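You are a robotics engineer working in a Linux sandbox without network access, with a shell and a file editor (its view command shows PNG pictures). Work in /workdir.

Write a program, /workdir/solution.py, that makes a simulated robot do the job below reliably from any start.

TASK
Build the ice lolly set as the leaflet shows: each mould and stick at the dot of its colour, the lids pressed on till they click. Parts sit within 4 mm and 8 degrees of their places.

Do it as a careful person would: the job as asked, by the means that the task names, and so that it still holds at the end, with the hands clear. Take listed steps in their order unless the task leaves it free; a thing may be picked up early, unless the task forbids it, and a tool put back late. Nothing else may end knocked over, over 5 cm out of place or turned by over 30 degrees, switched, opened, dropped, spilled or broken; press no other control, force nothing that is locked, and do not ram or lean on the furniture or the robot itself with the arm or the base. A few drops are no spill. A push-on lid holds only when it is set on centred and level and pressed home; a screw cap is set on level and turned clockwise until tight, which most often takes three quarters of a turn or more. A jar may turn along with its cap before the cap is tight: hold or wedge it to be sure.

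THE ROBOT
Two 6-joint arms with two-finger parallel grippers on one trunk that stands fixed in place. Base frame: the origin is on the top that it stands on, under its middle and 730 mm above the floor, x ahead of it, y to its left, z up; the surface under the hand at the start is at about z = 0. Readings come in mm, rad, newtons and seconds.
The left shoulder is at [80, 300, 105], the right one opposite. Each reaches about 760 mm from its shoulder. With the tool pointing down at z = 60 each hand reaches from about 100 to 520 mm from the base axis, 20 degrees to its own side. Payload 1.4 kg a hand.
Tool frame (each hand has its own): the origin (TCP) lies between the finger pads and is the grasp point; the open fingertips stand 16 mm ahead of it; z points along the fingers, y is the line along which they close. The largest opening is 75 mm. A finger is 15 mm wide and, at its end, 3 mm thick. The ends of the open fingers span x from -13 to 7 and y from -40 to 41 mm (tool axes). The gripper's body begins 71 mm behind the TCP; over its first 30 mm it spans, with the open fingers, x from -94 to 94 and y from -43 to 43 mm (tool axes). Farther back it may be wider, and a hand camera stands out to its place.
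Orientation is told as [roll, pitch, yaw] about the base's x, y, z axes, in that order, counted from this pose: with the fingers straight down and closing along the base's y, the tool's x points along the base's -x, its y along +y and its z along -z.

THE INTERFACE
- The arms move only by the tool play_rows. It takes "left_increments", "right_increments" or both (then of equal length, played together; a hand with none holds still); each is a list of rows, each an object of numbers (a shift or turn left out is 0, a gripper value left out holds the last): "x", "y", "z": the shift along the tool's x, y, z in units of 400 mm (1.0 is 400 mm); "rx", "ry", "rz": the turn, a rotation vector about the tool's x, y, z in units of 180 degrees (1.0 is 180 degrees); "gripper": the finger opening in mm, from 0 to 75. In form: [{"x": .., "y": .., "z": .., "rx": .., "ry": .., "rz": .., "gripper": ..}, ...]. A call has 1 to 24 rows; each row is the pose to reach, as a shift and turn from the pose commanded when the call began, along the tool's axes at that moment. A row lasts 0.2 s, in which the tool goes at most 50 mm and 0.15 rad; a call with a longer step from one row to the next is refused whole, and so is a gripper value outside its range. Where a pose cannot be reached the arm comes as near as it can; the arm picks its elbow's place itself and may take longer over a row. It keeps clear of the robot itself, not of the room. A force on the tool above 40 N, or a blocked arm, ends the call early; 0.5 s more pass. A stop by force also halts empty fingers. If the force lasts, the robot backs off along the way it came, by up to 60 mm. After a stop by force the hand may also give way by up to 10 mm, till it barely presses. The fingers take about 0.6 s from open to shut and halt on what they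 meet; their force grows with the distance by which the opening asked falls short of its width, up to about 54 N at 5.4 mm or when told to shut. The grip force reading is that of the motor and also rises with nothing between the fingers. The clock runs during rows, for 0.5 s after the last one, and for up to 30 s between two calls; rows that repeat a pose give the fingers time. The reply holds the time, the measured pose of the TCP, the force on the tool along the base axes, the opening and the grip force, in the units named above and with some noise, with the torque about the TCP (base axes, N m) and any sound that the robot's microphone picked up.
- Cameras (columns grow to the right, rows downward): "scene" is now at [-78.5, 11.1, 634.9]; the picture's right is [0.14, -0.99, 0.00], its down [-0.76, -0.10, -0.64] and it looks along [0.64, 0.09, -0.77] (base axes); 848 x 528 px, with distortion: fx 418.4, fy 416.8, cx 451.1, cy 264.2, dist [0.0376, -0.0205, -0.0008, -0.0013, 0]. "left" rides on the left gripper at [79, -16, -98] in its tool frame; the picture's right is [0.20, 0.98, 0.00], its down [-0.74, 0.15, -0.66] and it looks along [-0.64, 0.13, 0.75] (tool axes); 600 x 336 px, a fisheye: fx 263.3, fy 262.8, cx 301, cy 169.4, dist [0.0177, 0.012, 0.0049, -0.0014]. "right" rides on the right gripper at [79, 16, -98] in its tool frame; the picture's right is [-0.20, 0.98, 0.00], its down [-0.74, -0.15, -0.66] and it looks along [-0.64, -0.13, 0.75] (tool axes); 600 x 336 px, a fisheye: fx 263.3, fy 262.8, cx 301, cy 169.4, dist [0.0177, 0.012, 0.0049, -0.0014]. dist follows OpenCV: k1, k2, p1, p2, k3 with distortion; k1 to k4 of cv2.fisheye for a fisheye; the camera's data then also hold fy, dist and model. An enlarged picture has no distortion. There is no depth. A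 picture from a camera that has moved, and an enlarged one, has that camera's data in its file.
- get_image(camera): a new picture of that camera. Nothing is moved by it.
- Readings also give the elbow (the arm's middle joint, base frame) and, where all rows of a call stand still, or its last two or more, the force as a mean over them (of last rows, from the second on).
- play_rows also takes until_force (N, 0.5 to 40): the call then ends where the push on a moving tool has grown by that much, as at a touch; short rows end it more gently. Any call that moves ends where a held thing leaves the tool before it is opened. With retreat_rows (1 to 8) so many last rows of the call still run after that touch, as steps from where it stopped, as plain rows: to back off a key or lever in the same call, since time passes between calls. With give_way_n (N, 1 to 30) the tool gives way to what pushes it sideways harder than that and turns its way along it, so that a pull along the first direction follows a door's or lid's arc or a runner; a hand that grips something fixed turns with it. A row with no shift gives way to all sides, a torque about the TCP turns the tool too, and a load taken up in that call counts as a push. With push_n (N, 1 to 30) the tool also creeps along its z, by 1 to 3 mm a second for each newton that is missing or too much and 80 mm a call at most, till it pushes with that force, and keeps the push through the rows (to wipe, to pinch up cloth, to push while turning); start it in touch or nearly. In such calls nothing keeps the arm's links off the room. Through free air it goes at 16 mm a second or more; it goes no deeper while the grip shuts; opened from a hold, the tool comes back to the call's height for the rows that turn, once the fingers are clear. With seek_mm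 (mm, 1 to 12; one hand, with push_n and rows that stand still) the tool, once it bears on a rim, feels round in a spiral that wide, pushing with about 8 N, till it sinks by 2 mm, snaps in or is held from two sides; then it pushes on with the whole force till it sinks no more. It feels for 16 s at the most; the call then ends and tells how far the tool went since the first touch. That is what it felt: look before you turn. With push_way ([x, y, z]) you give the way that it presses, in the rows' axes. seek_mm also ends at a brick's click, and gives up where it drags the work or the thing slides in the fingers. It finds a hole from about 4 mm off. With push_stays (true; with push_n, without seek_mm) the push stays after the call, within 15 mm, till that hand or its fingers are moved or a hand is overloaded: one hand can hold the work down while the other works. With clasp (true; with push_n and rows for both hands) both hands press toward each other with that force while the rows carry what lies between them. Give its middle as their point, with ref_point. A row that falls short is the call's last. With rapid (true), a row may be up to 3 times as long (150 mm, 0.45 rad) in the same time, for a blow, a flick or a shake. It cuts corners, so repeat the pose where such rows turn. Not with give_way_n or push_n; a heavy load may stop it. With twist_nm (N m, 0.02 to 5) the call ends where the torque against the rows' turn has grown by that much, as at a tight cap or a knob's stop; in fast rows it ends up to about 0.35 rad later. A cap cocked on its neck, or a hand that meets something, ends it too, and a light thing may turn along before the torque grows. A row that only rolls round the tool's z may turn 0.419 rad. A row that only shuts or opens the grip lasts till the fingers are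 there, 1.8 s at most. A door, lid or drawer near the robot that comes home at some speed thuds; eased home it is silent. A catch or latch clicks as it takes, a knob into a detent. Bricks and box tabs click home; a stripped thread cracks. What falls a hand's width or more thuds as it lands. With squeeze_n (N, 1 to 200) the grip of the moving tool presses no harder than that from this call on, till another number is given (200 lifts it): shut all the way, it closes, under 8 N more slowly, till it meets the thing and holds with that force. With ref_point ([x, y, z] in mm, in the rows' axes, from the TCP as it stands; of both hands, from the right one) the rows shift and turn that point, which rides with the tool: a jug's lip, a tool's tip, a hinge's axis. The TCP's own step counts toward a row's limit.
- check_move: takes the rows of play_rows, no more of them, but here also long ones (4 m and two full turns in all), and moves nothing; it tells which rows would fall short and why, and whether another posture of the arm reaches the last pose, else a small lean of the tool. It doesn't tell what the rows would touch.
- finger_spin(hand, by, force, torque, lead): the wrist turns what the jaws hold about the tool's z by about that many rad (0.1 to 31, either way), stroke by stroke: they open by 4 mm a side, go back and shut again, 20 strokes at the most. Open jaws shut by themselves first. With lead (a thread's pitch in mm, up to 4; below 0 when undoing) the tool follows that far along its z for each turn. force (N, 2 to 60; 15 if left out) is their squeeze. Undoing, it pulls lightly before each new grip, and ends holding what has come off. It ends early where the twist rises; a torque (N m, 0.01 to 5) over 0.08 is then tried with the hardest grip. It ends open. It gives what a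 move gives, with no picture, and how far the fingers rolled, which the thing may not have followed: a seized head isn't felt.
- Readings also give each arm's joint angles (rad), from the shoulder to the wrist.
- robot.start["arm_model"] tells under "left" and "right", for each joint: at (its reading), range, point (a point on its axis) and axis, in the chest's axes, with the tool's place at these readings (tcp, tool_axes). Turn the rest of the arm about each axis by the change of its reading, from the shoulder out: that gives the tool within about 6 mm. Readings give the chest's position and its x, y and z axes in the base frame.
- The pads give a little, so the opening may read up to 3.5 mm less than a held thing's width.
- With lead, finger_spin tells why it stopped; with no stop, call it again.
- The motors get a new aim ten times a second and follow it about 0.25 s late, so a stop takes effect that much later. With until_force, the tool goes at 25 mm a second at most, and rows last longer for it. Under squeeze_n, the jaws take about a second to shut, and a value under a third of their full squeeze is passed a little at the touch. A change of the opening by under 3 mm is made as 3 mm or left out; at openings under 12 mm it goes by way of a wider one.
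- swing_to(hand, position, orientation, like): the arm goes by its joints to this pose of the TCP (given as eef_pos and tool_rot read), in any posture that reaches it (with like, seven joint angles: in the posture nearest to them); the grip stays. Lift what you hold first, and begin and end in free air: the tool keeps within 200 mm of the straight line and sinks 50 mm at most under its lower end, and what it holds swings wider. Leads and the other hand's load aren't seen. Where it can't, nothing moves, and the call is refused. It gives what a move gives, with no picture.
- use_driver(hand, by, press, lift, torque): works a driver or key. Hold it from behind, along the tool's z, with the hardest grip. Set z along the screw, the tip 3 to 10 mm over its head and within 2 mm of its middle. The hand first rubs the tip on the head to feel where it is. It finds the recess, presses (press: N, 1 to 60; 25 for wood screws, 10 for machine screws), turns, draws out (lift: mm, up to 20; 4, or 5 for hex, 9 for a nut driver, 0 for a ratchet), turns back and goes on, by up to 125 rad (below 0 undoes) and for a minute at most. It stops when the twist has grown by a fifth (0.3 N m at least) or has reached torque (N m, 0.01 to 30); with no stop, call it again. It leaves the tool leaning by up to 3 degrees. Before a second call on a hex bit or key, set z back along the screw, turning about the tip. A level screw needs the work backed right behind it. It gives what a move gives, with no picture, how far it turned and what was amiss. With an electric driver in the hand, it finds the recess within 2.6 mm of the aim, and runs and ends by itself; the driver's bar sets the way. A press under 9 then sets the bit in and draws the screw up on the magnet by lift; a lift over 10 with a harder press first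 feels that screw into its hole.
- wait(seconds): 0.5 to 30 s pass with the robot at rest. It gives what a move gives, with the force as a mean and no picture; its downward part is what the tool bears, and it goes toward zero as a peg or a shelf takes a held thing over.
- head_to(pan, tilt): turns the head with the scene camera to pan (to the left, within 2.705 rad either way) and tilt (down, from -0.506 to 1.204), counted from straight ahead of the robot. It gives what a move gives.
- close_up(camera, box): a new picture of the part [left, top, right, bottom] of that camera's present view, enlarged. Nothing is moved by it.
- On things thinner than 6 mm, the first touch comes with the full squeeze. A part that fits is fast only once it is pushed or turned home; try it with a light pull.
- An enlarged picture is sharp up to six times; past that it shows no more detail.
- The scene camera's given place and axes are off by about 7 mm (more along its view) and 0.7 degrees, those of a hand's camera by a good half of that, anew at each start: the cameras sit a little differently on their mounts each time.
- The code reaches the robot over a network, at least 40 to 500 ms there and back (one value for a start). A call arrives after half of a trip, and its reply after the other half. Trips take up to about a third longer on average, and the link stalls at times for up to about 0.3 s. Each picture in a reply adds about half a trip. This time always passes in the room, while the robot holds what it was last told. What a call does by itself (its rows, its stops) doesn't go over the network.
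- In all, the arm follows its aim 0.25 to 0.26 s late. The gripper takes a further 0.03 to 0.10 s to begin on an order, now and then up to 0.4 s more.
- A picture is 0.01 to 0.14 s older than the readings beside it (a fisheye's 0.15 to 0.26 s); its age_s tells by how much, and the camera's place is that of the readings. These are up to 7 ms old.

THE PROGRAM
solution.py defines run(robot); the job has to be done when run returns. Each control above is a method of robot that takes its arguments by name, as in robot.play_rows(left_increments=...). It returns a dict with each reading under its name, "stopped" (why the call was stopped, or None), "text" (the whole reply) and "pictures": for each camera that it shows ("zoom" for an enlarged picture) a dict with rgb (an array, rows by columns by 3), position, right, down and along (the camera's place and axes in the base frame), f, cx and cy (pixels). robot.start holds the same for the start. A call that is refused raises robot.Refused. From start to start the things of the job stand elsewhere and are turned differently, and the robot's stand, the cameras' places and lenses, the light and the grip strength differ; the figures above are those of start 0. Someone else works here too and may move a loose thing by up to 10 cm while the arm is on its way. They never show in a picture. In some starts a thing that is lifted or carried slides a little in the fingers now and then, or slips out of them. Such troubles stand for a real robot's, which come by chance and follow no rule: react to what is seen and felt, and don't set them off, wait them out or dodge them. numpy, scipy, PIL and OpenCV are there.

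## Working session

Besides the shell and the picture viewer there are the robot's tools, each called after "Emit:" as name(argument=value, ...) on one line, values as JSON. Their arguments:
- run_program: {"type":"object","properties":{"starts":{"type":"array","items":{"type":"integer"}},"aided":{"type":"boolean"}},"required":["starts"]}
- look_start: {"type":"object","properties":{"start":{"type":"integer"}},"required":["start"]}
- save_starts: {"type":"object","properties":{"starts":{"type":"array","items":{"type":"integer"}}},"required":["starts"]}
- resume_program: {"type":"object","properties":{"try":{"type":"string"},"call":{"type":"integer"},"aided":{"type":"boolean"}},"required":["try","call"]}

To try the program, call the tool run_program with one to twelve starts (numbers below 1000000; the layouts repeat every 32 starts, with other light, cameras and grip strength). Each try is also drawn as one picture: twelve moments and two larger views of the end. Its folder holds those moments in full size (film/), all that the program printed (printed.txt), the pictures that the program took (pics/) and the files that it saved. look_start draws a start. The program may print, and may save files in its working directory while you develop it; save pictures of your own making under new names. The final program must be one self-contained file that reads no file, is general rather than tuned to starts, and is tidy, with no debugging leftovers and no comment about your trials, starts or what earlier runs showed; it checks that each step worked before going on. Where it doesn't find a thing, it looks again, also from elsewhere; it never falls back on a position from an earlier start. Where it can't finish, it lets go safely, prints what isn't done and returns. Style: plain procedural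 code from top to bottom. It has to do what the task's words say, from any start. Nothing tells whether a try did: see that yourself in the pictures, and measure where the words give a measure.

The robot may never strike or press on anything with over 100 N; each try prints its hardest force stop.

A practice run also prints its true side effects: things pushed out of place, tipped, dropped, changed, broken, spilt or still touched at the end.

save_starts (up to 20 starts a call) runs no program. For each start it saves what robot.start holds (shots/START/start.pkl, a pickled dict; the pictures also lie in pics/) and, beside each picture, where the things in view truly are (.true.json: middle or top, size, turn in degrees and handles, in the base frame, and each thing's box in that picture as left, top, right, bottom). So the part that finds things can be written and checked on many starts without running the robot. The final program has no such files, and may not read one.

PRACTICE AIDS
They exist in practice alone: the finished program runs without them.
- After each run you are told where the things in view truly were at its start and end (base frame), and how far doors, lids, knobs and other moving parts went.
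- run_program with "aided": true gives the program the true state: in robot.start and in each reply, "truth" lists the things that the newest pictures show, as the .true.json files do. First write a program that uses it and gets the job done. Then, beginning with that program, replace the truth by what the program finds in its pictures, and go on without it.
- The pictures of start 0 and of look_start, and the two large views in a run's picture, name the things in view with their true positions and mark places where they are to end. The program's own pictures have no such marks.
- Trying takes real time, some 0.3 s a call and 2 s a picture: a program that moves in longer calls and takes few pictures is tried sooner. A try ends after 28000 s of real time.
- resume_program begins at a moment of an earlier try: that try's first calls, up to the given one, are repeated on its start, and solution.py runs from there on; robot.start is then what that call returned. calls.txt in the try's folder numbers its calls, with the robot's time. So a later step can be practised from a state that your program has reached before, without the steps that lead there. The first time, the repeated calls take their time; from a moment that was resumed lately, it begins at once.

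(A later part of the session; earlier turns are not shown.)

```bash
cd /workdir; cat src/p6*.py src/p7*.py
```

```text
# ---------------------------------------------------------------- keeping clear

def balls_of(item):
    return placed(item.T, item.shape.balls)


def arm_balls(arm, angles, opening, loaded=False):
    links = arm.fix @ link_poses(angles, arm.hand)
    parts = arm_parts(arm, links, opening)[:5]
    if loaded:
        parts.append(thing(arm.held.kind, T=links[..., 6, :, :] @ arm.grasp))
    return np.concatenate([balls_of(part) for part in parts], -2)


def clearance(balls, things, most=40.0):
    """For each set of balls, how near it comes to any of the things."""
    flat = balls.reshape(-1, 4).astype(np.float32)
    gaps = np.full(len(flat), most, np.float32)
    for item in things:
        M = inv(item.T).astype(np.float32)
        local = flat[:, :3] @ M[:3, :3].T + M[:3, 3]
        outside = np.abs(local - np.float32(item.shape.middle)) - np.float32(item.shape.half)
        near = np.flatnonzero(np.maximum(np.maximum(outside[:, 0], outside[:, 1]), outside[:, 2]) - flat[:, 3] < gaps)
        local, least = local[near].T, gaps[near] + flat[near, 3]
        for middle, half in zip(np.float32(item.shape.box_middles), np.float32(item.shape.box_halves)):
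            outside = np.abs(local - middle[:, None]) - half[:, None]
            least = np.minimum(least, norm(np.maximum(outside, 0), axis=0) + np.minimum(outside.max(0), 0))
        gaps[near] = least - flat[near, 3]
    return gaps.reshape(balls.shape[:-1]).min(-1, initial=most)


def other_arm(job, arm):
    return job.arms["left" if arm.hand == "right" else "right"]


def obstacles(job, but=None):
    return job.room + [item for item in everything(job) if item is not but]


# ---------------------------------------------------------------- moving

class Stuck(Exception):
    """A step did not work."""


PARKED = np.array([0, -0.6, 1.25, 1.45, 0, 0])


def take_in(job, reply):
    for hand, arm in job.arms.items():
        note_tool(arm, read_tool(reply, hand))
        arm.opening = reply[hand + "_opening"]
    job.clicks += "snap" in reply["text"] or "click" in reply["text"]
    job.touching = "leant on" in reply["text"]


def swing(job, arm, command):
    """Commands a posture close by outright, as rows count from the commanded pose."""
    T = tool_pose(command, arm.hand) @ inv(FINGERS_DOWN)
    turn = np.arctan2(T[2, 1], T[2, 2]), -np.arcsin(T[2, 0]), heading(T[:3, 0])
    take_in(job, job.robot.swing_to(hand=arm.hand, position=T[:3, 3].tolist(), orientation=np.array(turn).tolist()))
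    arm.command = command


def play(job, arm, commands, opening=None, **options):
    """Takes the motors through these angles, a row for each."""
    commands = between(arm, [arm.command, *commands], 40)
    for first in range(0, len(commands) - 1, 24):
        part = commands[first:first + 25]
        rows = [dict(zip(("x", "y", "z", "rx", "ry", "rz"), np.r_[step[:3, 3] / 400, turn_of(step) / np.pi].tolist()))
                for step in inv(tool_pose(part[0], arm.hand)) @ tool_pose(part[1:], arm.hand)]
        if opening is not None:
            rows[0]["gripper"] = float(np.clip(opening, 0, 75))
        try:
            reply = job.robot.play_rows(**{arm.hand + "_increments": rows}, **options)
            take_in(job, reply)
            short = re.search(r"out of reach.*?row (\d+)", reply["text"])
            arm.command = arm.q if short or reply["stopped"] else part[-1]
            if short:
                swing(job, arm, part[int(short[1]) - 1])
        except job.robot.Refused as why:
            raise Stuck(f"the {arm.hand} arm refuses: {why}")
        if short or reply["stopped"]:
            raise Stuck(f"the {arm.hand} arm was stopped: {reply['stopped'] or 'out of reach'}")


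def between(arm, corners, step):
    """Postures from corner to corner, so close that the tool goes about step mm from one to the next."""
    way = [corners[0]]
    for a, b in zip(corners, corners[1:]):
        tools = tool_pose(np.linspace(a, b, 7), arm.hand)
        length = 6 * (np.array([gap_between(A, B) for A, B in zip(tools, tools[1:])]) * (1, 280)).max()
        way += list(np.linspace(a, b, int(max(length, 150 * np.abs(b - a).max()) / step) + 2)[1:])
    return np.array(way)


def route(job, arm, goal, opening):
    """Postures from the present one to the goal that keep clear of everything, and their clearances."""
    things = obstacles(job, arm.held) + parts_now(other_arm(job, arm))
    up = -np.eye(6)[1]
    vias = [[]] + [[arm.angles + a * up, goal + b * up] for a, b in ((0.1, 0.1), (0.22, 0.22), (0.4, 0.4), (0.6, 0.6))]
    for _ in range(60):
        lifts, shake = job.random.uniform(0, 0.5, (2, 1)), job.random.normal(0, (0.15, 0.05, 0.15, 0.2, 0.2, 0.2), (2, 6))
        vias.append(list(np.array([arm.angles, goal]) + lifts * up + shake * job.random.uniform(0.2, 1.5)))
    trials = []
    for via in vias:
        way = between(arm, [arm.angles] + [np.clip(q, JOINT_LOW + 0.08, JOINT_HIGH - 0.08) for q in via] + [goal], 11)
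        gaps = clearance(arm_balls(arm, way, opening, arm.held is not None), things, 80) - arm.doubt
        gaps = np.minimum(gaps, body_room(way - arm.zero))
        gone = 2.0 * np.arange(len(way))
        wanted = np.minimum(22, np.minimum(gaps[0] + gone, gaps[-1] + gone[::-1]) - 2)
        trials.append(((wanted - gaps).max(), way, gaps))
        if trials[-1][0] <= 0:
            break
    _, way, gaps = min(trials, key=lambda trial: trial[0])
    if gaps.min() < min(6, gaps[0] - 1.5, gaps[-1] - 1.5):
        raise Stuck(f"the {arm.hand} arm has no free way")
    return way, gaps


def yielding(arm, angles, force):
    """How far the soft joints have to be commanded past this posture to push down with this force."""
    links = arm.fix @ link_poses(angles, arm.hand)
    point = links[6, :3, 3] if arm.held is None else carry(links[6] @ arm.grasp, arm.held.shape.middle)
    return joint_torques(links, point, -Z * force) / STIFFNESS


def drive(job, arm, way, opening=None, force=0):
    """Takes the links through these postures. Each command leads its joint by what the friction will keep back."""
    gone, commands = np.zeros(6), []
    for before, angles in zip([arm.angles, *way], way):
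        gone = angles - before + gone * (gone * (angles - before) > 0)
        friction = FRICTION + PLAY + DRAG * np.abs(weight_torques(angles, arm.hand))
        lead = friction * np.tanh(gone / (0.2 * DEG)) + yielding(arm, angles, force)
        commands.append(motor_angles(arm, angles) + arm.bias + lead)
    if joint_room(np.array(commands)).min() < -0.06:
        raise Stuck(f"the {arm.hand} arm cannot reach that far")
    play(job, arm, np.clip(commands, JOINT_LOW + 0.005, JOINT_HIGH - 0.005), opening)
    if np.abs(way[-1] - arm.angles).max() < 0.7 * DEG:
        arm.bias = np.clip(arm.bias + 0.2 * (way[-1] - arm.angles), -0.4 * DEG, 0.4 * DEG)


def travel(job, arm, goal, opening=None):
    """Goes to a posture through free air, slowly where it comes near to things."""
    arm.fix = arm.stand
    way, gaps = route(job, arm, goal, max(arm.opening, opening or 0))
    kept = [k for k in range(1, len(way)) if k % 3 == 0 or gaps[max(k - 2, 0):k + 3].min() < 25 or k >= len(way) - 2]
    drive(job, arm, way[kept], opening)
    check_hold(arm)


def park(job, arm):
    if np.abs(arm.angles - PARKED).max() > 0.15:
        travel(job, arm, PARKED)


def reach(job, arm, T, step=10, force=0):
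    """Goes straight to a pose nearby, bearing down with this force."""
    distance, angle = gap_between(arm.T, T)
    count = int(max(distance / step, angle / 0.06)) + 1
    drive(job, arm, link_angles(arm, np.array([blend(arm.T, T, (k + 1) / count) for k in range(count)])), force=force)


def settle(job, arm, T, within=0.7, tries=4):
    """Reaches till the fingers, or the foot of what they hold, are there. Gives what is left to go."""
    point = np.zeros(3) if arm.held is None else arm.grasp[:3, 3]
    for _ in range(tries):
        reach(job, arm, T)
        if job.touching:
            raise Stuck(f"the {arm.hand} arm touches something")
        left = carry(T, point) - carry(arm.T, point)
        if norm(left * (1, 1, 0.4)) < within and gap_between(arm.T, T)[1] < within * DEG:
            break
    return left


def set_fingers(job, arm, opening, squeeze=200):
    play(job, arm, [arm.command] * 2, opening, squeeze_n=squeeze)


def lost_hold(arm):
    return arm.held is not None and arm.opening < min(3, arm.width - 3)


def check_hold(arm):
    if lost_hold(arm):
        raise Stuck(f"the {arm.held.colour} {arm.held.kind} has left the fingers")


# ---------------------------------------------------------------- calibrating an arm

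def viewpoints(job, arm, points, count):
    """Postures, unlike one another, from which the hand's camera sees most of the points past the fingers."""
    yaw, tilt, swing, across, down, far = job.random.uniform((-2.4, -0.4, -0.5, -0.6, -0.45, 170),
                                                             (2.4, 0.6, 0.5, 0.6, 0.4, 340), (20000, 6)).T
    tools = spin(Z, yaw) @ spin(Y, -tilt) @ spin(X, swing) @ FINGERS_DOWN
    cameras = tools @ arm.mount @ spin(Y, across) @ spin(X, -down)
    tools[:, :3, 3] = points.mean(0) - cameras[:, :3, 3] - far[:, None] * cameras[:, :3, 2]
    angles = link_angles(arm, tools)
    view = wide_view(job, arm.hand)
    uv = project(view, (inv(tools @ arm.mount) @ np.c_[points, np.ones(len(points))].T)[:, :3].transpose(0, 2, 1))
    fingers = cv2.dilate(covered(view, parts_now(arm)[:3], view.image.shape[:2]), np.ones((15, 15)))
    shown = in_picture(view, uv, 25) & (np.abs(uv[..., 0] - view.lens["cx"]) < 230)
    shown[shown] = fingers[tuple(np.int32(uv[shown]).T[::-1])] == 0
    angles = angles[(room_at(angles) > 0.12) & (np.abs(angles[:, 4]) < 0.7) & (shown.mean(1) > 0.85)][:500]
    angles = angles[clearance(arm_balls(arm, angles, arm.opening), obstacles(job), 80) > 50]
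    chosen = [np.median(angles, 0)] if len(angles) else []
    for _ in range(min(count, len(angles))):
        apart = norm((angles[:, None] - chosen) * (3, 2, 2, 1.5, 1.5, 1), axis=2).min(1)
        chosen.append(angles[apart.argmin() if len(chosen) == 1 else apart.argmax()])
    return chosen[1:]


def fit_arm(job, arm, sightings):
    """The joints' zeros, the camera's mount and the arm's stand that explain where its camera was seen to be."""
    doubt = np.r_[np.full(6, 0.04), spread(3, 3, 0.35, 0.35), spread(1.5, 0.5, 0.1, 0.35)]

    def misfit(x):
        arm.zero, arm.mount, arm.stand = x[:6], arm.told_mount @ pose(x[6:9], x[9:12]), nudge(job.base.T, x[12:])
        cameras = [arm.stand @ tool_pose(angles + arm.zero, arm.hand) @ arm.mount for angles, _ in sightings]
        offs = [offset(job.base.T, seen @ inv(camera)) for (_, seen), camera in zip(sightings, cameras)]
        return np.r_[(offs / spread(0.5, 0.5, 0.25, 0.15)).ravel(), x / doubt]

    misfit(least_squares(misfit, np.zeros(18), x_scale=doubt, loss="soft_l1", f_scale=2).x)
    arm.fix = arm.stand
    note_tool(arm, tool_pose(arm.q, arm.hand))


def calibrate(job, arm):
    """Looks at the base from several sides to learn where the camera and fingers truly are; says whether it could."""
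    dots, sightings, arm.doubt = dots_on(job.base, job.dots), [], 30
    points = np.vstack([carry(job.base.T, square(PLATE, 270, 70))] + [dot.T[:3, 3] for dot in dots])
    set_fingers(job, arm, 15)
    for angles in viewpoints(job, arm, points, 14):
        travel(job, arm, angles)
        take_in(job, job.robot.wait(seconds=0.5))
        view = wide_view(job, arm.hand)
        seen = base_by_dots(job, view)
        if seen is None:
            continue
        view.T = job.base.T @ inv(seen) @ view.T
        fit([view], [job.base] + dots, [freedom([view], job.base.T, spread(8, 15, 3, 3))], everything(job),
            (6, 4, 3, 2, 1.5, 1, 0.7, 0.5))
        if job.base.match > 0.55:
            sightings.append((arm.angles - arm.zero, view.T))
            fit_arm(job, arm, sightings)
            arm.doubt = max(0, 24 - 6 * len(sightings))
        if len(sightings) == 8:
            break
    park(job, arm)
    return len(sightings) >= 5


# ---------------------------------------------------------------- planning

STANDOFF, SPARE = 45, 12      # how far off the fingers wait, and how much wider than a part they open
# A grip: the tool's pose in the part's axes and the width that it holds; the same as the fingers come to the part.
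GRIP = [("tool", float, (4, 4)), ("width", float), ("coming", float, (4, 4)), ("opening", float), ("cost", float)]


def seated(job, kind, x=None):
    return [item for item in job.parts if item.kind == kind and item.seat is not None and x in (None, item.seat)]


def hosts_of(job, kind, x):
    return seated(job, KINDS[kind].host, x if kind in ("lid", "stick") else None)


def drawn_pose(job, kind, x):
    """Where the leaflet shows a part of this kind, x along the base."""
    return job.base.T @ pose((x, 0, KINDS[kind].level))


def seat_pose(job, kind, x):
    """As drawn, but over the mouth of what takes the part, which has some play of its own."""
    shifts = []
    for host in hosts_of(job, kind, x):
        mouth = Z * host.shape.half[2] * (1 if host.kind == "deck" else 2)
        shifts.append(carry(host.T, mouth) - carry(drawn_pose(job, host.kind, host.seat), mouth))
    return pose(np.mean(shifts or [np.zeros(3)], 0) * (1, 1, 0)) @ drawn_pose(job, kind, x)


def grips_of(job, kind, count=2000, skew=0.0):
    """Ways to hold a part, drawn by lot. Where the fingers come askew, it turns into line as they shut."""
    grips, holds = np.recarray(count, GRIP), KINDS[kind].holds
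    rank = job.random.integers(len(holds), size=count)
    places, lines, grips.width = (np.array(column, float)[rank] for column in zip(*holds))
    y = lines * job.random.choice((-1, 1), (count, 1))
    z = unit(np.cross(y, np.where(np.abs(y[:, 2:]) < 0.9, Z, X)))
    frames = np.tile(UPRIGHT, (count, 1, 1))
    frames[:, :3] = np.stack([np.cross(y, z), y, z, places], 2)
    pitch, short = job.random.uniform((-np.pi, 2), (np.pi, 13), (count, 2)).T
    roll, yaw = job.random.uniform(-skew, skew, (2, count)) * job.random.integers(2, size=(2, count))
    tools, askew = spin(Y, pitch) @ slide(X, 2) @ slide(Z, -short), np.hypot(roll, yaw)
    grips.tool, grips.coming = frames @ tools, frames @ spin(Z, yaw) @ spin(X, roll) @ tools
    grips.opening = np.minimum(grips.width / np.cos(askew) + 20 * np.tan(askew) + SPARE, 75)
    grips.cost = 0.6 * rank / len(holds) + 0.02 * short + 0.15 * np.maximum(short - 10, 0) + (askew / (13 * DEG)) ** 2
    return grips


def gap_cost(gaps):
    return np.where(gaps > 0.5, 2 * np.exp(-np.maximum(gaps, 0) / 5), np.inf)


def above(arm, T, height, straight=0):
    """The tool this far over T. Higher than straight, it leans outward as far as the wrist needs."""
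    T = raised(T, height)
    for _ in range(4 if height > straight else 0):
        q = link_angles(arm, T) - arm.zero
        lean = 0.7 * np.clip(q[..., 3] - JOINT_HIGH[3] + 0.1, 0, 0.1)
        T[..., :3, :3] = (spin(Z, q[..., 0]) @ spin(Y, -lean) @ spin(Z, -q[..., 0]) @ T)[..., :3, :3]
    return T


def awkwardness(arm, tools, openings, depth, things, item=None, margin=0):
    """For each pose, how tight it is for the joints and among things to come down to it, the last depth mm straight."""
    costs = np.full(len(tools), np.inf)
    things = things + [thing("upper arm", T=link_poses(PARKED, hand)[1]) for hand in SIDE if hand != arm.hand]
    reached = np.flatnonzero((joint_room(link_angles(arm, tools) - arm.zero) > 0.04) & (tools[:, 2, 2] < 0))
    for some in np.array_split(reached, len(reached) // 400 + 1):
        ways = link_angles(arm, np.stack([above(arm, tools[some], height, depth)
                                          for height in sorted({0, 14, 30, STANDOFF, depth})], 1))
        room, stretch = room_at(ways - arm.zero).min(1), np.maximum(1.1 - ways[..., 2].min(1), 0)
        costs[some] = np.where(room > 0.04 + 0.01 * margin, 0.08 / np.maximum(room, 0.04), np.inf)
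        costs[some] += 0.3 * ways[:, 0, 4] ** 2 + 5 * stretch ** 2
        for heights in (slice(1), slice(1, None)):
            ways, some = ways[np.isfinite(costs[some])], some[np.isfinite(costs[some])]
            balls = arm_balls(arm, ways[:, heights], openings[some, None])
            gaps = clearance(balls, things, 25).min(1)
            if item is not None:
                gaps = np.minimum(gaps, 4 * clearance(balls, [item], 9).min(1) - 2)
            costs[some] += gap_cost(gaps - margin) / balls.shape[1]
    return costs


def lift_for(job, item):
    """How far the item has to go straight up to be free."""
    others = [other for other in everything(job) if other is not item and other.kind != "leaflet"]
    free = [height for height in (8, 18, 42) if clearance(balls_of(thing(item.kind, T=raised(item.T, height))), others) > 2]
    return min(free, default=KINDS[item.kind].depth + 12)


def best_few(costs, count):
    order = np.argsort(costs)[:count]
    return order[np.isfinite(costs[order])]


def picks_for(job, arm, item, grips):
    """Those of the grips with which the arm can pick the item up, the easiest first."""
    tools, stretch = item.T @ grips.coming, norm(middle_of(item)[:2] - (60, 300 * SIDE[arm.hand])) / 560
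    grips.cost += awkwardness(arm, tools, grips.opening, lift_for(job, item), obstacles(job, item), item)
    grips.cost += stretch ** 4 + 0.5 * (1 + tools[:, 2, 2]) + job.random.uniform(0, 0.5, len(grips)) * job.failures
    return grips[best_few(grips.cost, 1000)]


def seat_costs(job, arm, item, x, grips, margin=1.5):
    """For each grip, the cost of seating the part with it, and the pose of the part that is best for that."""
    goals = seat_pose(job, item.kind, x) @ KINDS[item.kind].same
    costs = np.array([awkwardness(arm, goal @ grips.tool, grips.width + 9, KINDS[item.kind].depth + 20,
                                  obstacles(job, item), thing(item.kind, T=goal), margin) for goal in goals])
    # With the fingers too steep or too flat, the wrist gives way under a push.
    tilts = np.arccos(np.clip(-(goals[:, None] @ grips.tool)[..., 2, 2], -1, 1))
    costs += (6 if item.kind == "lid" else 1) * (tilts - 15 * DEG) ** 2
    return costs.min(0), goals[costs.argmin(0)]


def meeting(job, item, giver, taker, given, taken):
    """The cost and the part's pose for passing it in mid air from one grip to another."""
    count = 3000
    poses = (spin(Z, job.random.uniform(-np.pi, np.pi, count)) @ spin(Y, np.arccos(job.random.uniform(-1, 1, count)))
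             @ spin(Z, job.random.uniform(-np.pi, np.pi, count)))
    poses[:, :3, 3] = job.random.uniform((280, -60, 190), (420, 60, 300), (count, 3)) - poses[:, :3, :3] @ item.shape.middle
    ways = [link_angles(arm, poses[:, None] @ grip.tool @ slide(Z, [0, -STANDOFF]))
            for arm, grip in ((giver, given), (taker, taken))]
    room = np.minimum(room_at(ways[0]), room_at(ways[1])).min(1)
    costs = np.where(room > 0.1, 0.15 / np.maximum(room, 0.1) + poses[:, 2, 3] / 400, np.inf)
    for k in np.argsort(costs)[:10]:
        if np.isfinite(costs[k]):
            balls = [arm_balls(arm, way[k], 60) for arm, way in zip((giver, taker), ways)]
            apart = [clearance(one[0], arm_parts(arm, arm.fix @ link_poses(way[k, 0], arm.hand), 60)[3:])
                     for one, arm, way in zip(balls, (taker, giver), ways[::-1])]
            if min(apart + [clearance(one, obstacles(job, item)).min() for one in balls]) > 30:
                return costs[k], poses[k]
    return np.inf, None


def plan_passing(job, item, x, giver, firsts):
    """Plans for passing the item from one of these grips to the other hand, which seats it."""
    taker, seconds, pairs = other_arm(job, giver), grips_of(job, item.kind), []
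    seconds.cost += seat_costs(job, taker, item, x, seconds)[0]
    seconds = seconds[best_few(seconds.cost, 100)]
    balls = [balls_of(part) for part in hand_parts(taker, seconds.tool, seconds.opening)]
    for first in firsts:
        hand = hand_parts(giver, first.tool, first.width + SPARE)
        gaps = np.minimum(clearance(np.concatenate(balls, -2), hand), clearance(balls[2], hand) - 15)
        costs = first.cost + seconds.cost + 2 * gap_cost((gaps - 3) / 2)
        pairs += [(costs[k], first, seconds[k]) for k in best_few(costs, 2)]
    plans = []
    for cost, first, second in sorted(pairs, key=lambda pair: pair[0])[:40]:
        more, T = meeting(job, item, giver, taker, first, second)
        if T is not None:
            plans.append(Record(cost=cost + more, item=item, x=x, arm=giver, grip=first, meeting=T, second=second))
        if len(plans) == 4:
            break
    return plans


def cheapest(plans):
    return min(plans, key=lambda plan: plan.cost, default=Record(cost=np.inf))


def plan_for(job, item, x, thorough):
    """The cheapest way to bring the item to its seat: by one hand or, if thorough, also by both or by way of the table."""
    plans = []
    for count, skew in [(2000, 0), (40000, 24 * DEG)][:1 + thorough]:
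        for arm in job.arms.values():
            picks = picks_for(job, arm, item, grips_of(job, item.kind, count, skew))
            costs = picks.cost + seat_costs(job, arm, item, x, picks)[0]
            options = [(costs[k], picks[k], x) for k in best_few(costs, 1)]
            if thorough and len(picks):
                options.append((picks[0].cost + 6.5 + 3 * item.shifts, picks[0], None))
                plans += plan_passing(job, item, x, arm, picks[:100])
            plans += [Record(cost=cost, item=item, x=goal, arm=arm, grip=grip, meeting=None) for cost, grip, goal in options]
        if cheapest(plans).cost < 6:
            break
    return cheapest(plans)


def plan_dragging(job, item, count=10000):
    """Plans for drawing the item over the table, under the shut fingers, to where it is easy to pick up."""
    yaw, tilt, swing, way, far = job.random.uniform((-np.pi, -0.9, -0.6, -np.pi, 30), (np.pi, 0.9, 0.6, np.pi, 120), (count, 5)).T
    tools = spin(Z, yaw) @ spin(Y, tilt) @ spin(X, swing) @ FINGERS_DOWN
    tips = placed(tools, np.c_[square(16, 10, 6, (2, 0)), np.zeros(4)])[..., :3]
    tools[:, :3, 3] = np.r_[middle_of(item)[:2], corners_of(item)[:, 2].max()] - tips[np.arange(count), tips[..., 2].argmin(1)]
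    shifts = np.array([spin(Z, way) @ slide(X, share * far) @ spin(Z, -way) for share in (0, 0.25, 0.5, 0.75, 1)])
    things, lying, plans = obstacles(job, item), item.T, []
    free = clearance(placed(raised(shifts @ lying, 4), item.shape.balls), things)
    for arm in job.arms.values():
        costs, ends = np.where(free[1:].min(0) > min(free[0, 0], 2), -far / 100, np.inf), shifts[-1] @ lying
        for shift in shifts[::2]:
            some = np.isfinite(costs)
            costs[some] += awkwardness(arm, shift[some] @ tools[some], np.zeros(some.sum()), 8, things) / 3
        for k in best_few(costs, 10):
            item.T = ends[k]
            after = min(picks_for(job, one, item, grips_of(job, item.kind)).cost.min(initial=8) for one in job.arms.values())
            plans.append(Record(cost=7 + (costs[k] + after) / 2, item=item, arm=arm, touch=inv(lying) @ tools[k],
                                shift=shifts[-1, k]))
        item.T = lying
    return plans


def choose(job, seats):
    """The plan for the first of the seats that is easy to fill, else for the easiest."""
    wanted = [(item, x) for kind, colour, x in seats for item in loose_parts(job) if (item.kind, item.colour) == (kind, colour)]
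    plans = []
    for thorough in (False, True):
        for item, x in wanted:
            plans.append(plan_for(job, item, x, thorough))
            if cheapest(plans).cost < (7 if thorough else 4):
                return cheapest(plans)
    if wanted and cheapest(plans).cost > 10:
        plans += plan_dragging(job, wanted[job.failures % len(wanted)][0])
    if cheapest(plans).cost == np.inf:
        raise Stuck(f"no {seats[0][0]} can be taken hold of")
    return cheapest(plans)
```

```bash
cd /workdir; cat src/p8*.py
```

```text
# ---------------------------------------------------------------- handling parts

def stand_of(job):
    return [job.base] + [item for item in job.parts if item.seat is not None]


def play_of(item, shift=1.5, rise=0.5, tilt=1.5, yaw=2.0):
    return freedom([item], upright_frame(item), spread(shift, rise, tilt, yaw))


def slip_of(arm, share=1.0):
    """How the held part may have moved: mostly along the pads, and turning between them."""
    return freedom([arm.held], arm.T, share * np.array([3, 0.8, 3, 1.5 * DEG, 5 * DEG, 1.5 * DEG]))


def look(job, arm, points, targets, freedoms, rough=()):
    """Fits the targets to close views from the hand and from the head, and puts the hand's pose right."""
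    views = [close_view(job, camera, points) for camera in (arm.hand, "scene")]
    riders = [views[0]] + ([] if arm.held is None else [arm.held])
    doubt = spread(1 + norm(arm.T[:2, 3] - job.base.T[:2, 3]) / 120, 1.2, 0.3, 0.3)
    fit(views, targets, freedoms + [freedom(riders, arm.T, doubt), freedom(views[1:], arm.T, spread(0.5, 0.5, 0.02, 0.02))],
        everything(job), (3, 2, 1.2, 0.7, 0.4, 0.3), rough)
    T = views[0].T @ inv(arm.mount)
    arm.fix, arm.T = T @ inv(arm.T) @ arm.fix, T
    if arm.held is not None:
        arm.grasp = inv(T) @ arm.held.T
    return views


def plain_to_see(item):
    return item.match > 0.55 and item.support > 0.45 * item.seen and item.seen > 0.8 * item.shape.radius


def around(item, margin):
    return corners_of(item) + margin * unit(corners_of(item) - middle_of(item))


def try_poses(job, views, item, poses, play):
    """While the item does not fit the views well, fits it from each of these poses, and keeps the best."""
    best = item.support, item.match, item.seen, item.T
    for rough in ((), (9, 6, 4)):
        for T in poses:
            if best[1] < 0.78:
                item.T = T
                fit(views, [item], [play()], everything(job), (3, 2, 2, 1.2, 0.7, 0.4, 0.3), rough)
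                best = max(best, (item.support, item.match, item.seen, item.T), key=lambda trial: trial[0])
    item.support, item.match, item.seen, item.T = best


def see_held(job, arm, *others):
    """Finds how the part lies in the fingers, also where it has slid or lies in one of the other ways; says whether it could."""
    item, expected = arm.held, arm.grasp
    views = look(job, arm, around(item, 12), [item], [slip_of(arm)])
    slips = [(0, 0, turn) for turn in (0, 18, -18, 45, -45)] + [(8, 0, 0), (-8, 0, 0), (0, 8, 0), (0, -8, 0)]
    grasps = [*others] + [pose((x, 0, z), Y * turn * DEG) @ expected for x, z, turn in slips]
    try_poses(job, views, item, arm.T @ grasps, lambda: slip_of(arm, 3))
    arm.grasp = inv(arm.T) @ item.T if plain_to_see(item) else expected
    item.T = arm.T @ arm.grasp
    return plain_to_see(item)


def take_hold(job, arm, item, grip):
    """Shuts the fingers on the item, which comes into line with them, and checks that they hold it."""
    set_fingers(job, arm, 0, 45)
    if not max(grip.width - 5, 1) < arm.opening < grip.opening - SPARE + 3:
        set_fingers(job, arm, grip.opening)
        raise Stuck(f"the fingers missed the {item.colour} {item.kind}")
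    off = offset(arm.T, item.T @ grip.coming @ inv(arm.T)) * (1, 0, 1, 0, 1, 0)
    arm.held, arm.width, arm.grasp, item.sunk = item, grip.width, pose(off[:3], off[3:]) @ inv(grip.tool), -1


def present_grip(arm):
    return np.rec.array([(inv(arm.grasp), arm.width, inv(arm.grasp), arm.width + SPARE, 0)], GRIP)


def let_go(job, arm):
    set_fingers(job, arm, arm.width + 9)
    arm.held = None


def come_to(job, arm, item, tool, opening):
    """Takes the hand to just over a pose in the item's axes, after a close look at the item."""
    expected = item.T
    travel(job, arm, link_angles(arm, above(arm, item.T @ tool, STANDOFF)), opening)
    settle(job, arm, above(arm, item.T @ tool, STANDOFF - 8), 3, 2)
    views = look(job, arm, around(item, 12), [item], [play_of(item, 4, 0.5, 2, 4)], (5,))
    try_poses(job, views, item, [expected], lambda: play_of(item, 12, 3, 10, 12))
    if not plain_to_see(item):
        forget(job, item)
        raise Stuck(f"the {item.colour} {item.kind} is not where it was")
    if not alike_poses(item.kind, item.T, expected, 9, 12 * DEG):
        raise Stuck(f"the {item.colour} {item.kind} has moved")
    settle(job, arm, above(arm, item.T @ tool, 24), 1.5, 3)


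def leave(job, arm, item, T):
    """Takes the hand off the item, and sees whether it lies at T."""
    reach(job, arm, above(arm, arm.T, STANDOFF))
    item.T, item.shifts = T, item.shifts + 1
    put_at_rest(job, item)
    look(job, arm, around(item, 25), [item], [play_of(item, 4, 0.5, 2, 4)])
    if not plain_to_see(item):
        forget(job, item)


def drag(job, arm, item, touch, shift):
    come_to(job, arm, item, touch, 0)
    T = item.T @ touch
    settle(job, arm, raised(T, 5), 1.2, 3)
    reach(job, arm, raised(T, -2), 3)
    press(job, arm, 3)
    reach(job, arm, arm.T, force=3)
    reach(job, arm, shift @ T, 4, force=3)
    leave(job, arm, item, shift @ item.T)


def pick(job, arm, item, grip):
    come_to(job, arm, item, grip.coming, grip.opening)
    foot, lift = item.T[:3, 3], lift_for(job, item) + 4
    if norm(settle(job, arm, item.T @ grip.coming, 1.1, 4)) > 5:
        raise Stuck(f"something is in the way of the {item.colour} {item.kind}")
    take_hold(job, arm, item, grip)
    T = pose(np.clip(foot - (arm.T @ arm.grasp)[:3, 3], -2, 2)) @ arm.T
    reach(job, arm, above(arm, T, max(lift, STANDOFF), lift), 7)
    check_hold(arm)
    see_held(job, arm, inv(grip.coming) @ grip.tool @ arm.grasp)


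def hand_over(job, plan):
    """The other hand takes the part, which is held up for it."""
    item, giver, taker, grip = plan.item, plan.arm, other_arm(job, plan.arm), plan.second
    travel(job, giver, link_angles(giver, plan.meeting @ inv(giver.grasp)))
    see_held(job, giver)
    travel(job, taker, link_angles(taker, item.T @ grip.tool @ slide(Z, -STANDOFF)), grip.opening)
    look(job, taker, around(item, 12), [item], [play_of(item, 2, 2, 2, 2)], (4,))
    giver.grasp = inv(giver.T) @ item.T
    check_hold(giver)
    if not plain_to_see(item):
        raise Stuck(f"the {taker.hand} camera does not make out the {item.colour} {item.kind}")
    settle(job, taker, item.T @ grip.tool @ slide(Z, -22), 1.5, 3)
    if norm(settle(job, taker, item.T @ grip.tool, 0.8, 3)) > 4:
        raise Stuck("the hands are in each other's way")
    take_hold(job, taker, item, grip)
    let_go(job, giver)
    reach(job, giver, giver.T @ slide(Z, -STANDOFF))
    check_hold(taker)
    park(job, giver)
    see_held(job, taker)


def find_stand(job):
    """Finds the base anew, with all that stands on it; says whether it has moved."""
    stand, before = stand_of(job), job.base.T
    T = base_by_dots(job, wide_view(job, "scene"))
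    if T is not None and gap_between(T, before)[0] > 4:
        for item in stand:
            item.T = T @ inv(before) @ item.T
    view = close_view(job, "scene", around(job.base, 25))
    dots = dots_on(job.base, job.dots)
    marks = dots + [job.base] + seated(job, "deck")
    fit([view], marks, [freedom(stand + dots, job.base.T, spread(8, 0.01, 0.002, 3))], everything(job),
        (4, 3, 2, 1.2, 0.7, 0.4, 0.3))
    if sum(plain_to_see(mark) * (1 if mark.kind == "dot" else 3) for mark in marks) < 3:
        raise Stuck("the stand is not to be seen")
    return norm(corners_of(job.base) - carry(before, job.base.shape.corners), axis=1).max() > 2


def aim(job, arm, x, afresh=False):
    """Looks at the held part and its seat together. Gives the tool's pose for the part to be home.

    From close by the part hides its seat, which is then taken to be much where it was seen before.
    """
    item, hosts = arm.held, hosts_of(job, arm.held.kind, x)
    for host in hosts if afresh else ():
        host.T = nearest_pose(host, seat_pose(job, host.kind, host.seat))
    marks = hosts + [deck for deck in seated(job, "deck") if KINDS[item.kind].host != "deck"]
    sway = np.array([1.3, 0.7, 0.2, 0.7 * DEG, 1 * DEG, 0.8 * DEG]) * (1 if afresh else 0.35)
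    freedoms = [slip_of(arm, 0.5), freedom(stand_of(job), job.base.T, spread(1, 0.02, 0.01, 0.3))]
    freedoms += [freedom([mark], mark.T @ pose(mark.shape.middle), sway) for mark in marks]
    mouth = carry(drawn_pose(job, item.kind, x), square(KINDS[item.kind].depth - 12, 70, 70))
    look(job, arm, np.vstack([around(item, 6), mouth]), [item, job.base] + marks, freedoms)
    if afresh and any(host.match < 0.35 and host.seen > host.shape.radius for host in hosts):
        raise Stuck(f"the seat of the {item.colour} {item.kind} is not as it was")
    if not plain_to_see(item) and not see_held(job, arm):
        raise Stuck(f"the {item.colour} {item.kind} does not show in the fingers")
    return nearest_pose(item, seat_pose(job, item.kind, x)) @ inv(arm.grasp)


def press(job, arm, force):
    """Pushes straight down with about this force, and eases off again."""
    bent = np.clip(arm.q + yielding(arm, arm.angles, force), JOINT_LOW, JOINT_HIGH)
    play(job, arm, list(between(arm, [arm.command, bent], 7)[1:]))
    play(job, arm, list(between(arm, [arm.command, arm.q], 15)[1:]))


def height_over(arm, home):
    """How far the held part still has to go down."""
    return (arm.T @ arm.grasp - home @ arm.grasp)[2, 3]


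def press_on(job, arm, home):
    """Presses the lid harder and harder till it clicks, unless it stands on the mould's rim."""
    clicks = job.clicks
    reach(job, arm, raised(home, -1), 3)
    for force in (8, 22, 31, 40):
        if job.clicks == clicks and (force < 10 or height_over(arm, home) < 4):
            press(job, arm, force)
    return job.clicks > clicks


def slide_in(job, arm, home, depth):
    """Lowers the part in stages, with a light push wherever it sticks."""
    for height in sorted({max(depth - 14, 0), 8 * (depth > 30), 0}, reverse=True):
        settle(job, arm, raised(home, height - 1.5), 1.2, 2)
        for force in (4, 8, 13):
            if height_over(arm, home) > (height + 3 if height else 1) and (force < 10 or height_over(arm, home) < depth - 3):
                press(job, arm, force)
        if height_over(arm, home) > height + 3:
            return False
    return True


def insert(job, arm, x):
    """Lines the part up over its seat and lowers it in. Says whether it went home; if not, it is lifted again."""
    depth = KINDS[arm.held.kind].depth
    home = aim(job, arm, x, afresh=True)
    settle(job, arm, raised(home, depth + 14), 2, 2)
    for _ in range(3):
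        settle(job, arm, raised(home, depth + 5), 1.2, 3)
        before, home = home, aim(job, arm, x)
        if norm((home @ arm.grasp - before @ arm.grasp)[:3, 3] * (1, 1, 0.5)) < 1.8:
            break
    settle(job, arm, raised(home, depth + 2), 0.6 if depth < 30 else 0.9, 7)
    done = press_on(job, arm, home) if arm.held.kind == "lid" else slide_in(job, arm, home, depth)
    if not done:
        reach(job, arm, raised(home, depth + 20), 7)
    return done


def in_place(job, item, x):
    T = drawn_pose(job, item.kind, x)
    level = abs(middle_of(item)[2] - carry(T, item.shape.middle)[2]) < 2
    return plain_to_see(item) and level and alike_poses(item.kind, item.T, T, 3.2, (12 if item.kind == "filler" else 6) * DEG)


def place(job, arm, x):
    item = arm.held
    for _ in range(3):
        costs, goals = seat_costs(job, arm, item, x, present_grip(arm), -2)
        if not np.isfinite(costs[0]):
            raise Stuck(f"the {item.colour} {item.kind} lies badly in the fingers")
        travel(job, arm, link_angles(arm, raised(goals[0] @ inv(arm.grasp), KINDS[item.kind].depth + 20)))
        if not find_stand(job):
            break
    if not any(insert(job, arm, x) for _ in range(3)):
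        raise Stuck(f"the {item.colour} {item.kind} does not go in")
    let_go(job, arm)
    item.seat = x
    reach(job, arm, above(arm, arm.T, STANDOFF))
    item.T = nearest_pose(item, seat_pose(job, item.kind, x))
    marks = [item] + (hosts_of(job, item.kind, x) or [job.base])
    views = look(job, arm, around(item, 25), marks, [play_of(item, 2, 2, 3, 3)])
    if item.kind != "lid" and not in_place(job, item, x):
        item.seat = None
        try_poses(job, views, item, [raised(item.T, height) for height in (0, 8)], lambda: play_of(item, 8, 8, 10, 10))
        if not plain_to_see(item):
            forget(job, item)
        raise Stuck(f"the {item.colour} {item.kind} is not in its place")


def free_spot(job, arm, x):
    """A pose in which the held part can be let go on the table, and from which it is easy to bring to its seat."""
    item, kind, count = arm.held, KINDS[arm.held.kind], 2500
    things, held_at = obstacles(job, item), item.T
    for ways, drop in ((kind.steady, 0), (kind.steady, 6), ([0], 0), (kind.steady, 15), (range(len(kind.rests)), 30)):
        rests = np.array([resting(item.kind, None, kind.rests[k] @ same, 0, np.zeros(3)).T for k in ways for same in kind.same])
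        poses = spin(Z, job.random.uniform(-np.pi, np.pi, count)) @ rests[job.random.integers(len(rests), size=count)]
        poses[:, :2, 3] += job.random.uniform((130, -450), (520, 450), (count, 2))
        free = clearance(balls_of(thing(item.kind, T=poses)), [other for other in things if other.kind != "table"], 70)
        poses, free = raised(poses[free > 15], drop), free[free > 15]
        costs = awkwardness(arm, poses @ inv(arm.grasp), np.full(len(poses), arm.width + 9), 8, things) - free / 30
        trials = []
        for k in best_few(costs + (poses[:, 2, 2] < 0.9), 12):
            item.T = raised(poses[k], -drop)
            trials.append((costs[k] + min(plan_for(job, item, x, False).cost, 7), k))
        item.T = held_at
        if trials:
            return poses[min(trials)[1]]
    raise Stuck(f"there is no room to put the {item.colour} {item.kind} down")


def put_down(job, arm):
    """Sets the held part on a free spot of the table."""
    item, T = arm.held, free_spot(job, arm, seat_for(job, arm.held))
    travel(job, arm, link_angles(arm, above(arm, T @ inv(arm.grasp), STANDOFF)))
    settle(job, arm, raised(T @ inv(arm.grasp), 6), 1.5, 3)
    settle(job, arm, raised(T @ inv(arm.grasp), -2), 1, 3)
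    let_go(job, arm)
    leave(job, arm, item, T)


# ---------------------------------------------------------------- the job

AHEAD, ASIDE = (0, 0.9), [(0.7, 0.95), (-0.7, 0.95), (0, 1.2)]      # the head's pan and tilt


def empty_seats(job):
    """The seats that are still empty in the first unfinished step, each as kind, colour and place along the base."""
    row = list(zip(job.dots, SEATS))[::-1]
    steps = {"frame": [("blue", x) for x in SOCKETS], "deck": [("blue", 0)], "mould": row,
             "lid": [("white", x) for _, x in row], "stick": row, "filler": [("pink", FILLER_SEAT)]}
    for kind, seats in steps.items():
        empty = [(kind, colour, x) for colour, x in seats if not seated(job, kind, x)]
        if empty:
            return empty
    return []


def seat_for(job, item):
    return next(x for _, colour, x in empty_seats(job) if colour == item.colour)


def back_off(job, arm):
    """Where the hand is close to something, takes it up or back, whichever leaves it more room."""
    things = obstacles(job, arm.held) + parts_now(other_arm(job, arm))
    poses = [arm.T, above(arm, arm.T, 35), arm.T @ pose(-Z * 35)]
    gaps = clearance(arm_balls(arm, link_angles(arm, np.array(poses)), arm.opening, arm.held is not None), things)
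    if gaps[0] < 8:
        reach(job, arm, poses[1] if gaps[1] > min(gaps[2], 4) else poses[2])


def clear_hands(job):
    """After a step that failed: backs the hands off and parks the empty ones. Gives the arm that holds a part, if any."""
    take_in(job, job.robot.wait(seconds=1))
    for arm in sorted(job.arms.values(), key=lambda arm: arm.held is not None):
        if lost_hold(arm):
            forget(job, arm.held)
            arm.held = None
        back_off(job, arm)
        if arm.held is None:
            park(job, arm)
    return next((arm for arm in job.arms.values() if arm.held is not None), None)


def go_on_with(job, arm):
    """Tries again to seat the held part, first as it is and then with the other hand. Failing that, puts it down."""
    item, x = arm.held, seat_for(job, arm.held)
    see_held(job, arm)
    if job.failures < 3 and np.isfinite(seat_costs(job, arm, item, x, present_grip(arm), -2)[0][0]):
        return place(job, arm, x)
    plan = cheapest(plan_passing(job, item, x, arm, present_grip(arm)))
    if job.failures > 4 or plan.cost == np.inf:
        return put_down(job, arm)
    hand_over(job, plan)
    place(job, other_arm(job, arm), x)


def all_found(job):
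    return not any(missing(job, colour) for colour in WANTED)


def look_round(job, ways):
    """Looks for the parts that are not known with the head, ahead first and then these other ways."""
    survey(job, "scene")
    if ways and not all_found(job):
        for pan, tilt in ways:
            if not all_found(job):
                turn_head(job, pan, tilt)
                survey(job, "scene")
        turn_head(job, *AHEAD)
        wide_view(job, "scene")


def look_from_above(job, colour, kind):
    """Looks for a part with the hands' cameras, over the stand and over each patch of the table."""
    for spot in [middle_of(job.base)[:2]] + [(x, side * y) for y in (170, 420) for x in (240, 460) for side in (1, -1)]:
        arm = job.arms["left" if spot[1] > 0 else "right"]
        for angles in viewpoints(job, arm, square(20, 200, 200, spot), 2):
            if kind in missing(job, colour):
                travel(job, arm, angles)
                take_in(job, job.robot.wait(seconds=0.5))
                survey(job, arm.hand)
        park(job, arm)


def find_in_seats(job):
    """A part that is missing may have dropped into its seat. A lid there has yet to be pressed on."""
    for kind, colour, x in empty_seats(job):
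        if kind in missing(job, colour):
            item = thing(kind, colour, seat_pose(job, kind, x))
            view = close_view(job, "scene", around(item, 25))
            fit([view], [item], [play_of(item, 2, 2, 3, 3)], everything(job), (3, 2, 1.2, 0.7, 0.4, 0.3))
            if plain_to_see(item):
                job.parts.append(item)


def take_stock(job):
    """Makes sure that the loose parts lie where they are thought to, and looks for those that don't."""
    forget_the_gone(job)
    if not all_found(job):
        for arm in job.arms.values():
            park(job, arm)
        find_stand(job)
        find_in_seats(job)
        known = len(job.parts)
        look_round(job, ASIDE if job.failures else [])
        if any(item.kind == "stick" for item in job.parts[known:]):
            find_stick_tray(job)
    for kind, colour, x in empty_seats(job):
        if job.failures > 1 and kind in missing(job, colour):
            look_from_above(job, colour, kind)
        for item in loose_parts(job):
            if (item.kind, item.colour) == (kind, colour) and kind != "lid" and in_place(job, item, x):
                item.seat = x


def turn_head(job, pan, tilt):
    take_in(job, job.robot.head_to(pan=pan, tilt=tilt))


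def prepare(job):
    """Finds the base, the room and the parts, and calibrates both arms."""
    turn_head(job, *AHEAD)
    for arm in job.arms.values():
        play(job, arm, [PARKED])
    for pan, tilt in [AHEAD] + ASIDE:
        turn_head(job, pan, tilt)
        if find_base(job):
            break
    else:
        raise Stuck("the base is not to be seen")
    turn_head(job, *AHEAD)
    view = wide_view(job, "scene")
    find_room(job, view)
    look_round(job, ASIDE)
    find_trays(job, view)
    for arm in job.arms.values():
        for _ in range(3):
            seen, moved = calibrate(job, arm), find_stand(job)
            if seen and not moved:
                break
        else:
            raise Stuck(f"the {arm.hand} camera does not make out the base")


def fill_a_seat(job):
    plan = choose(job, empty_seats(job))
    arm = plan.arm
    park(job, other_arm(job, arm))
    if hasattr(plan, "shift"):
        return drag(job, arm, plan.item, plan.touch, plan.shift)
    pick(job, arm, plan.item, plan.grip)
    if plan.meeting is not None:
        hand_over(job, plan)
        arm = other_arm(job, arm)
    if plan.x is None:
        put_down(job, arm)
    else:
        place(job, arm, plan.x)


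def build(job):
    for _ in range(70):
        try:
            holder = clear_hands(job) if job.failures else None
            if holder is not None:
                go_on_with(job, holder)
            else:
                take_stock(job)
                if not empty_seats(job):
                    return
                fill_a_seat(job)
            job.failures = 0
        except Stuck as why:
            job.failures += 1
            if job.failures > 7:
                raise
            print("Trying again:", why)


def finish(job):
    """Takes the hands clear, and tells what is not done."""
    if job.base is not None:
        for _ in range(3):
            try:
                holder = clear_hands(job)
                if holder is not None:
                    put_down(job, holder)
                    park(job, holder)
                break
            except Stuck as why:
                print("The hands are not yet clear:", why)
    left = [f"{item.colour} {item.kind}" for item in loose_parts(job)]
    left += [f"{colour} {kind} (not found)" for colour in WANTED for kind in missing(job, colour)]
    print("Not in place: " + ", ".join(left) if left else "The set is built.")


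def run(robot):
    job = Record(robot=robot, arms={hand: new_arm(robot.start, hand) for hand in SIDE}, white={}, lenses={},
                 scene_mount=np.eye(4), room=[thing("table", T=UPRIGHT), thing("trunk", T=UPRIGHT)], fixtures=[],
                 parts=[], base=None, dots=None, clicks=0, failures=0, random=np.random.default_rng(0))
    try:
        prepare(job)
        build(job)
    except Stuck as why:
        print("Giving up:", why)
    finish(job)
```

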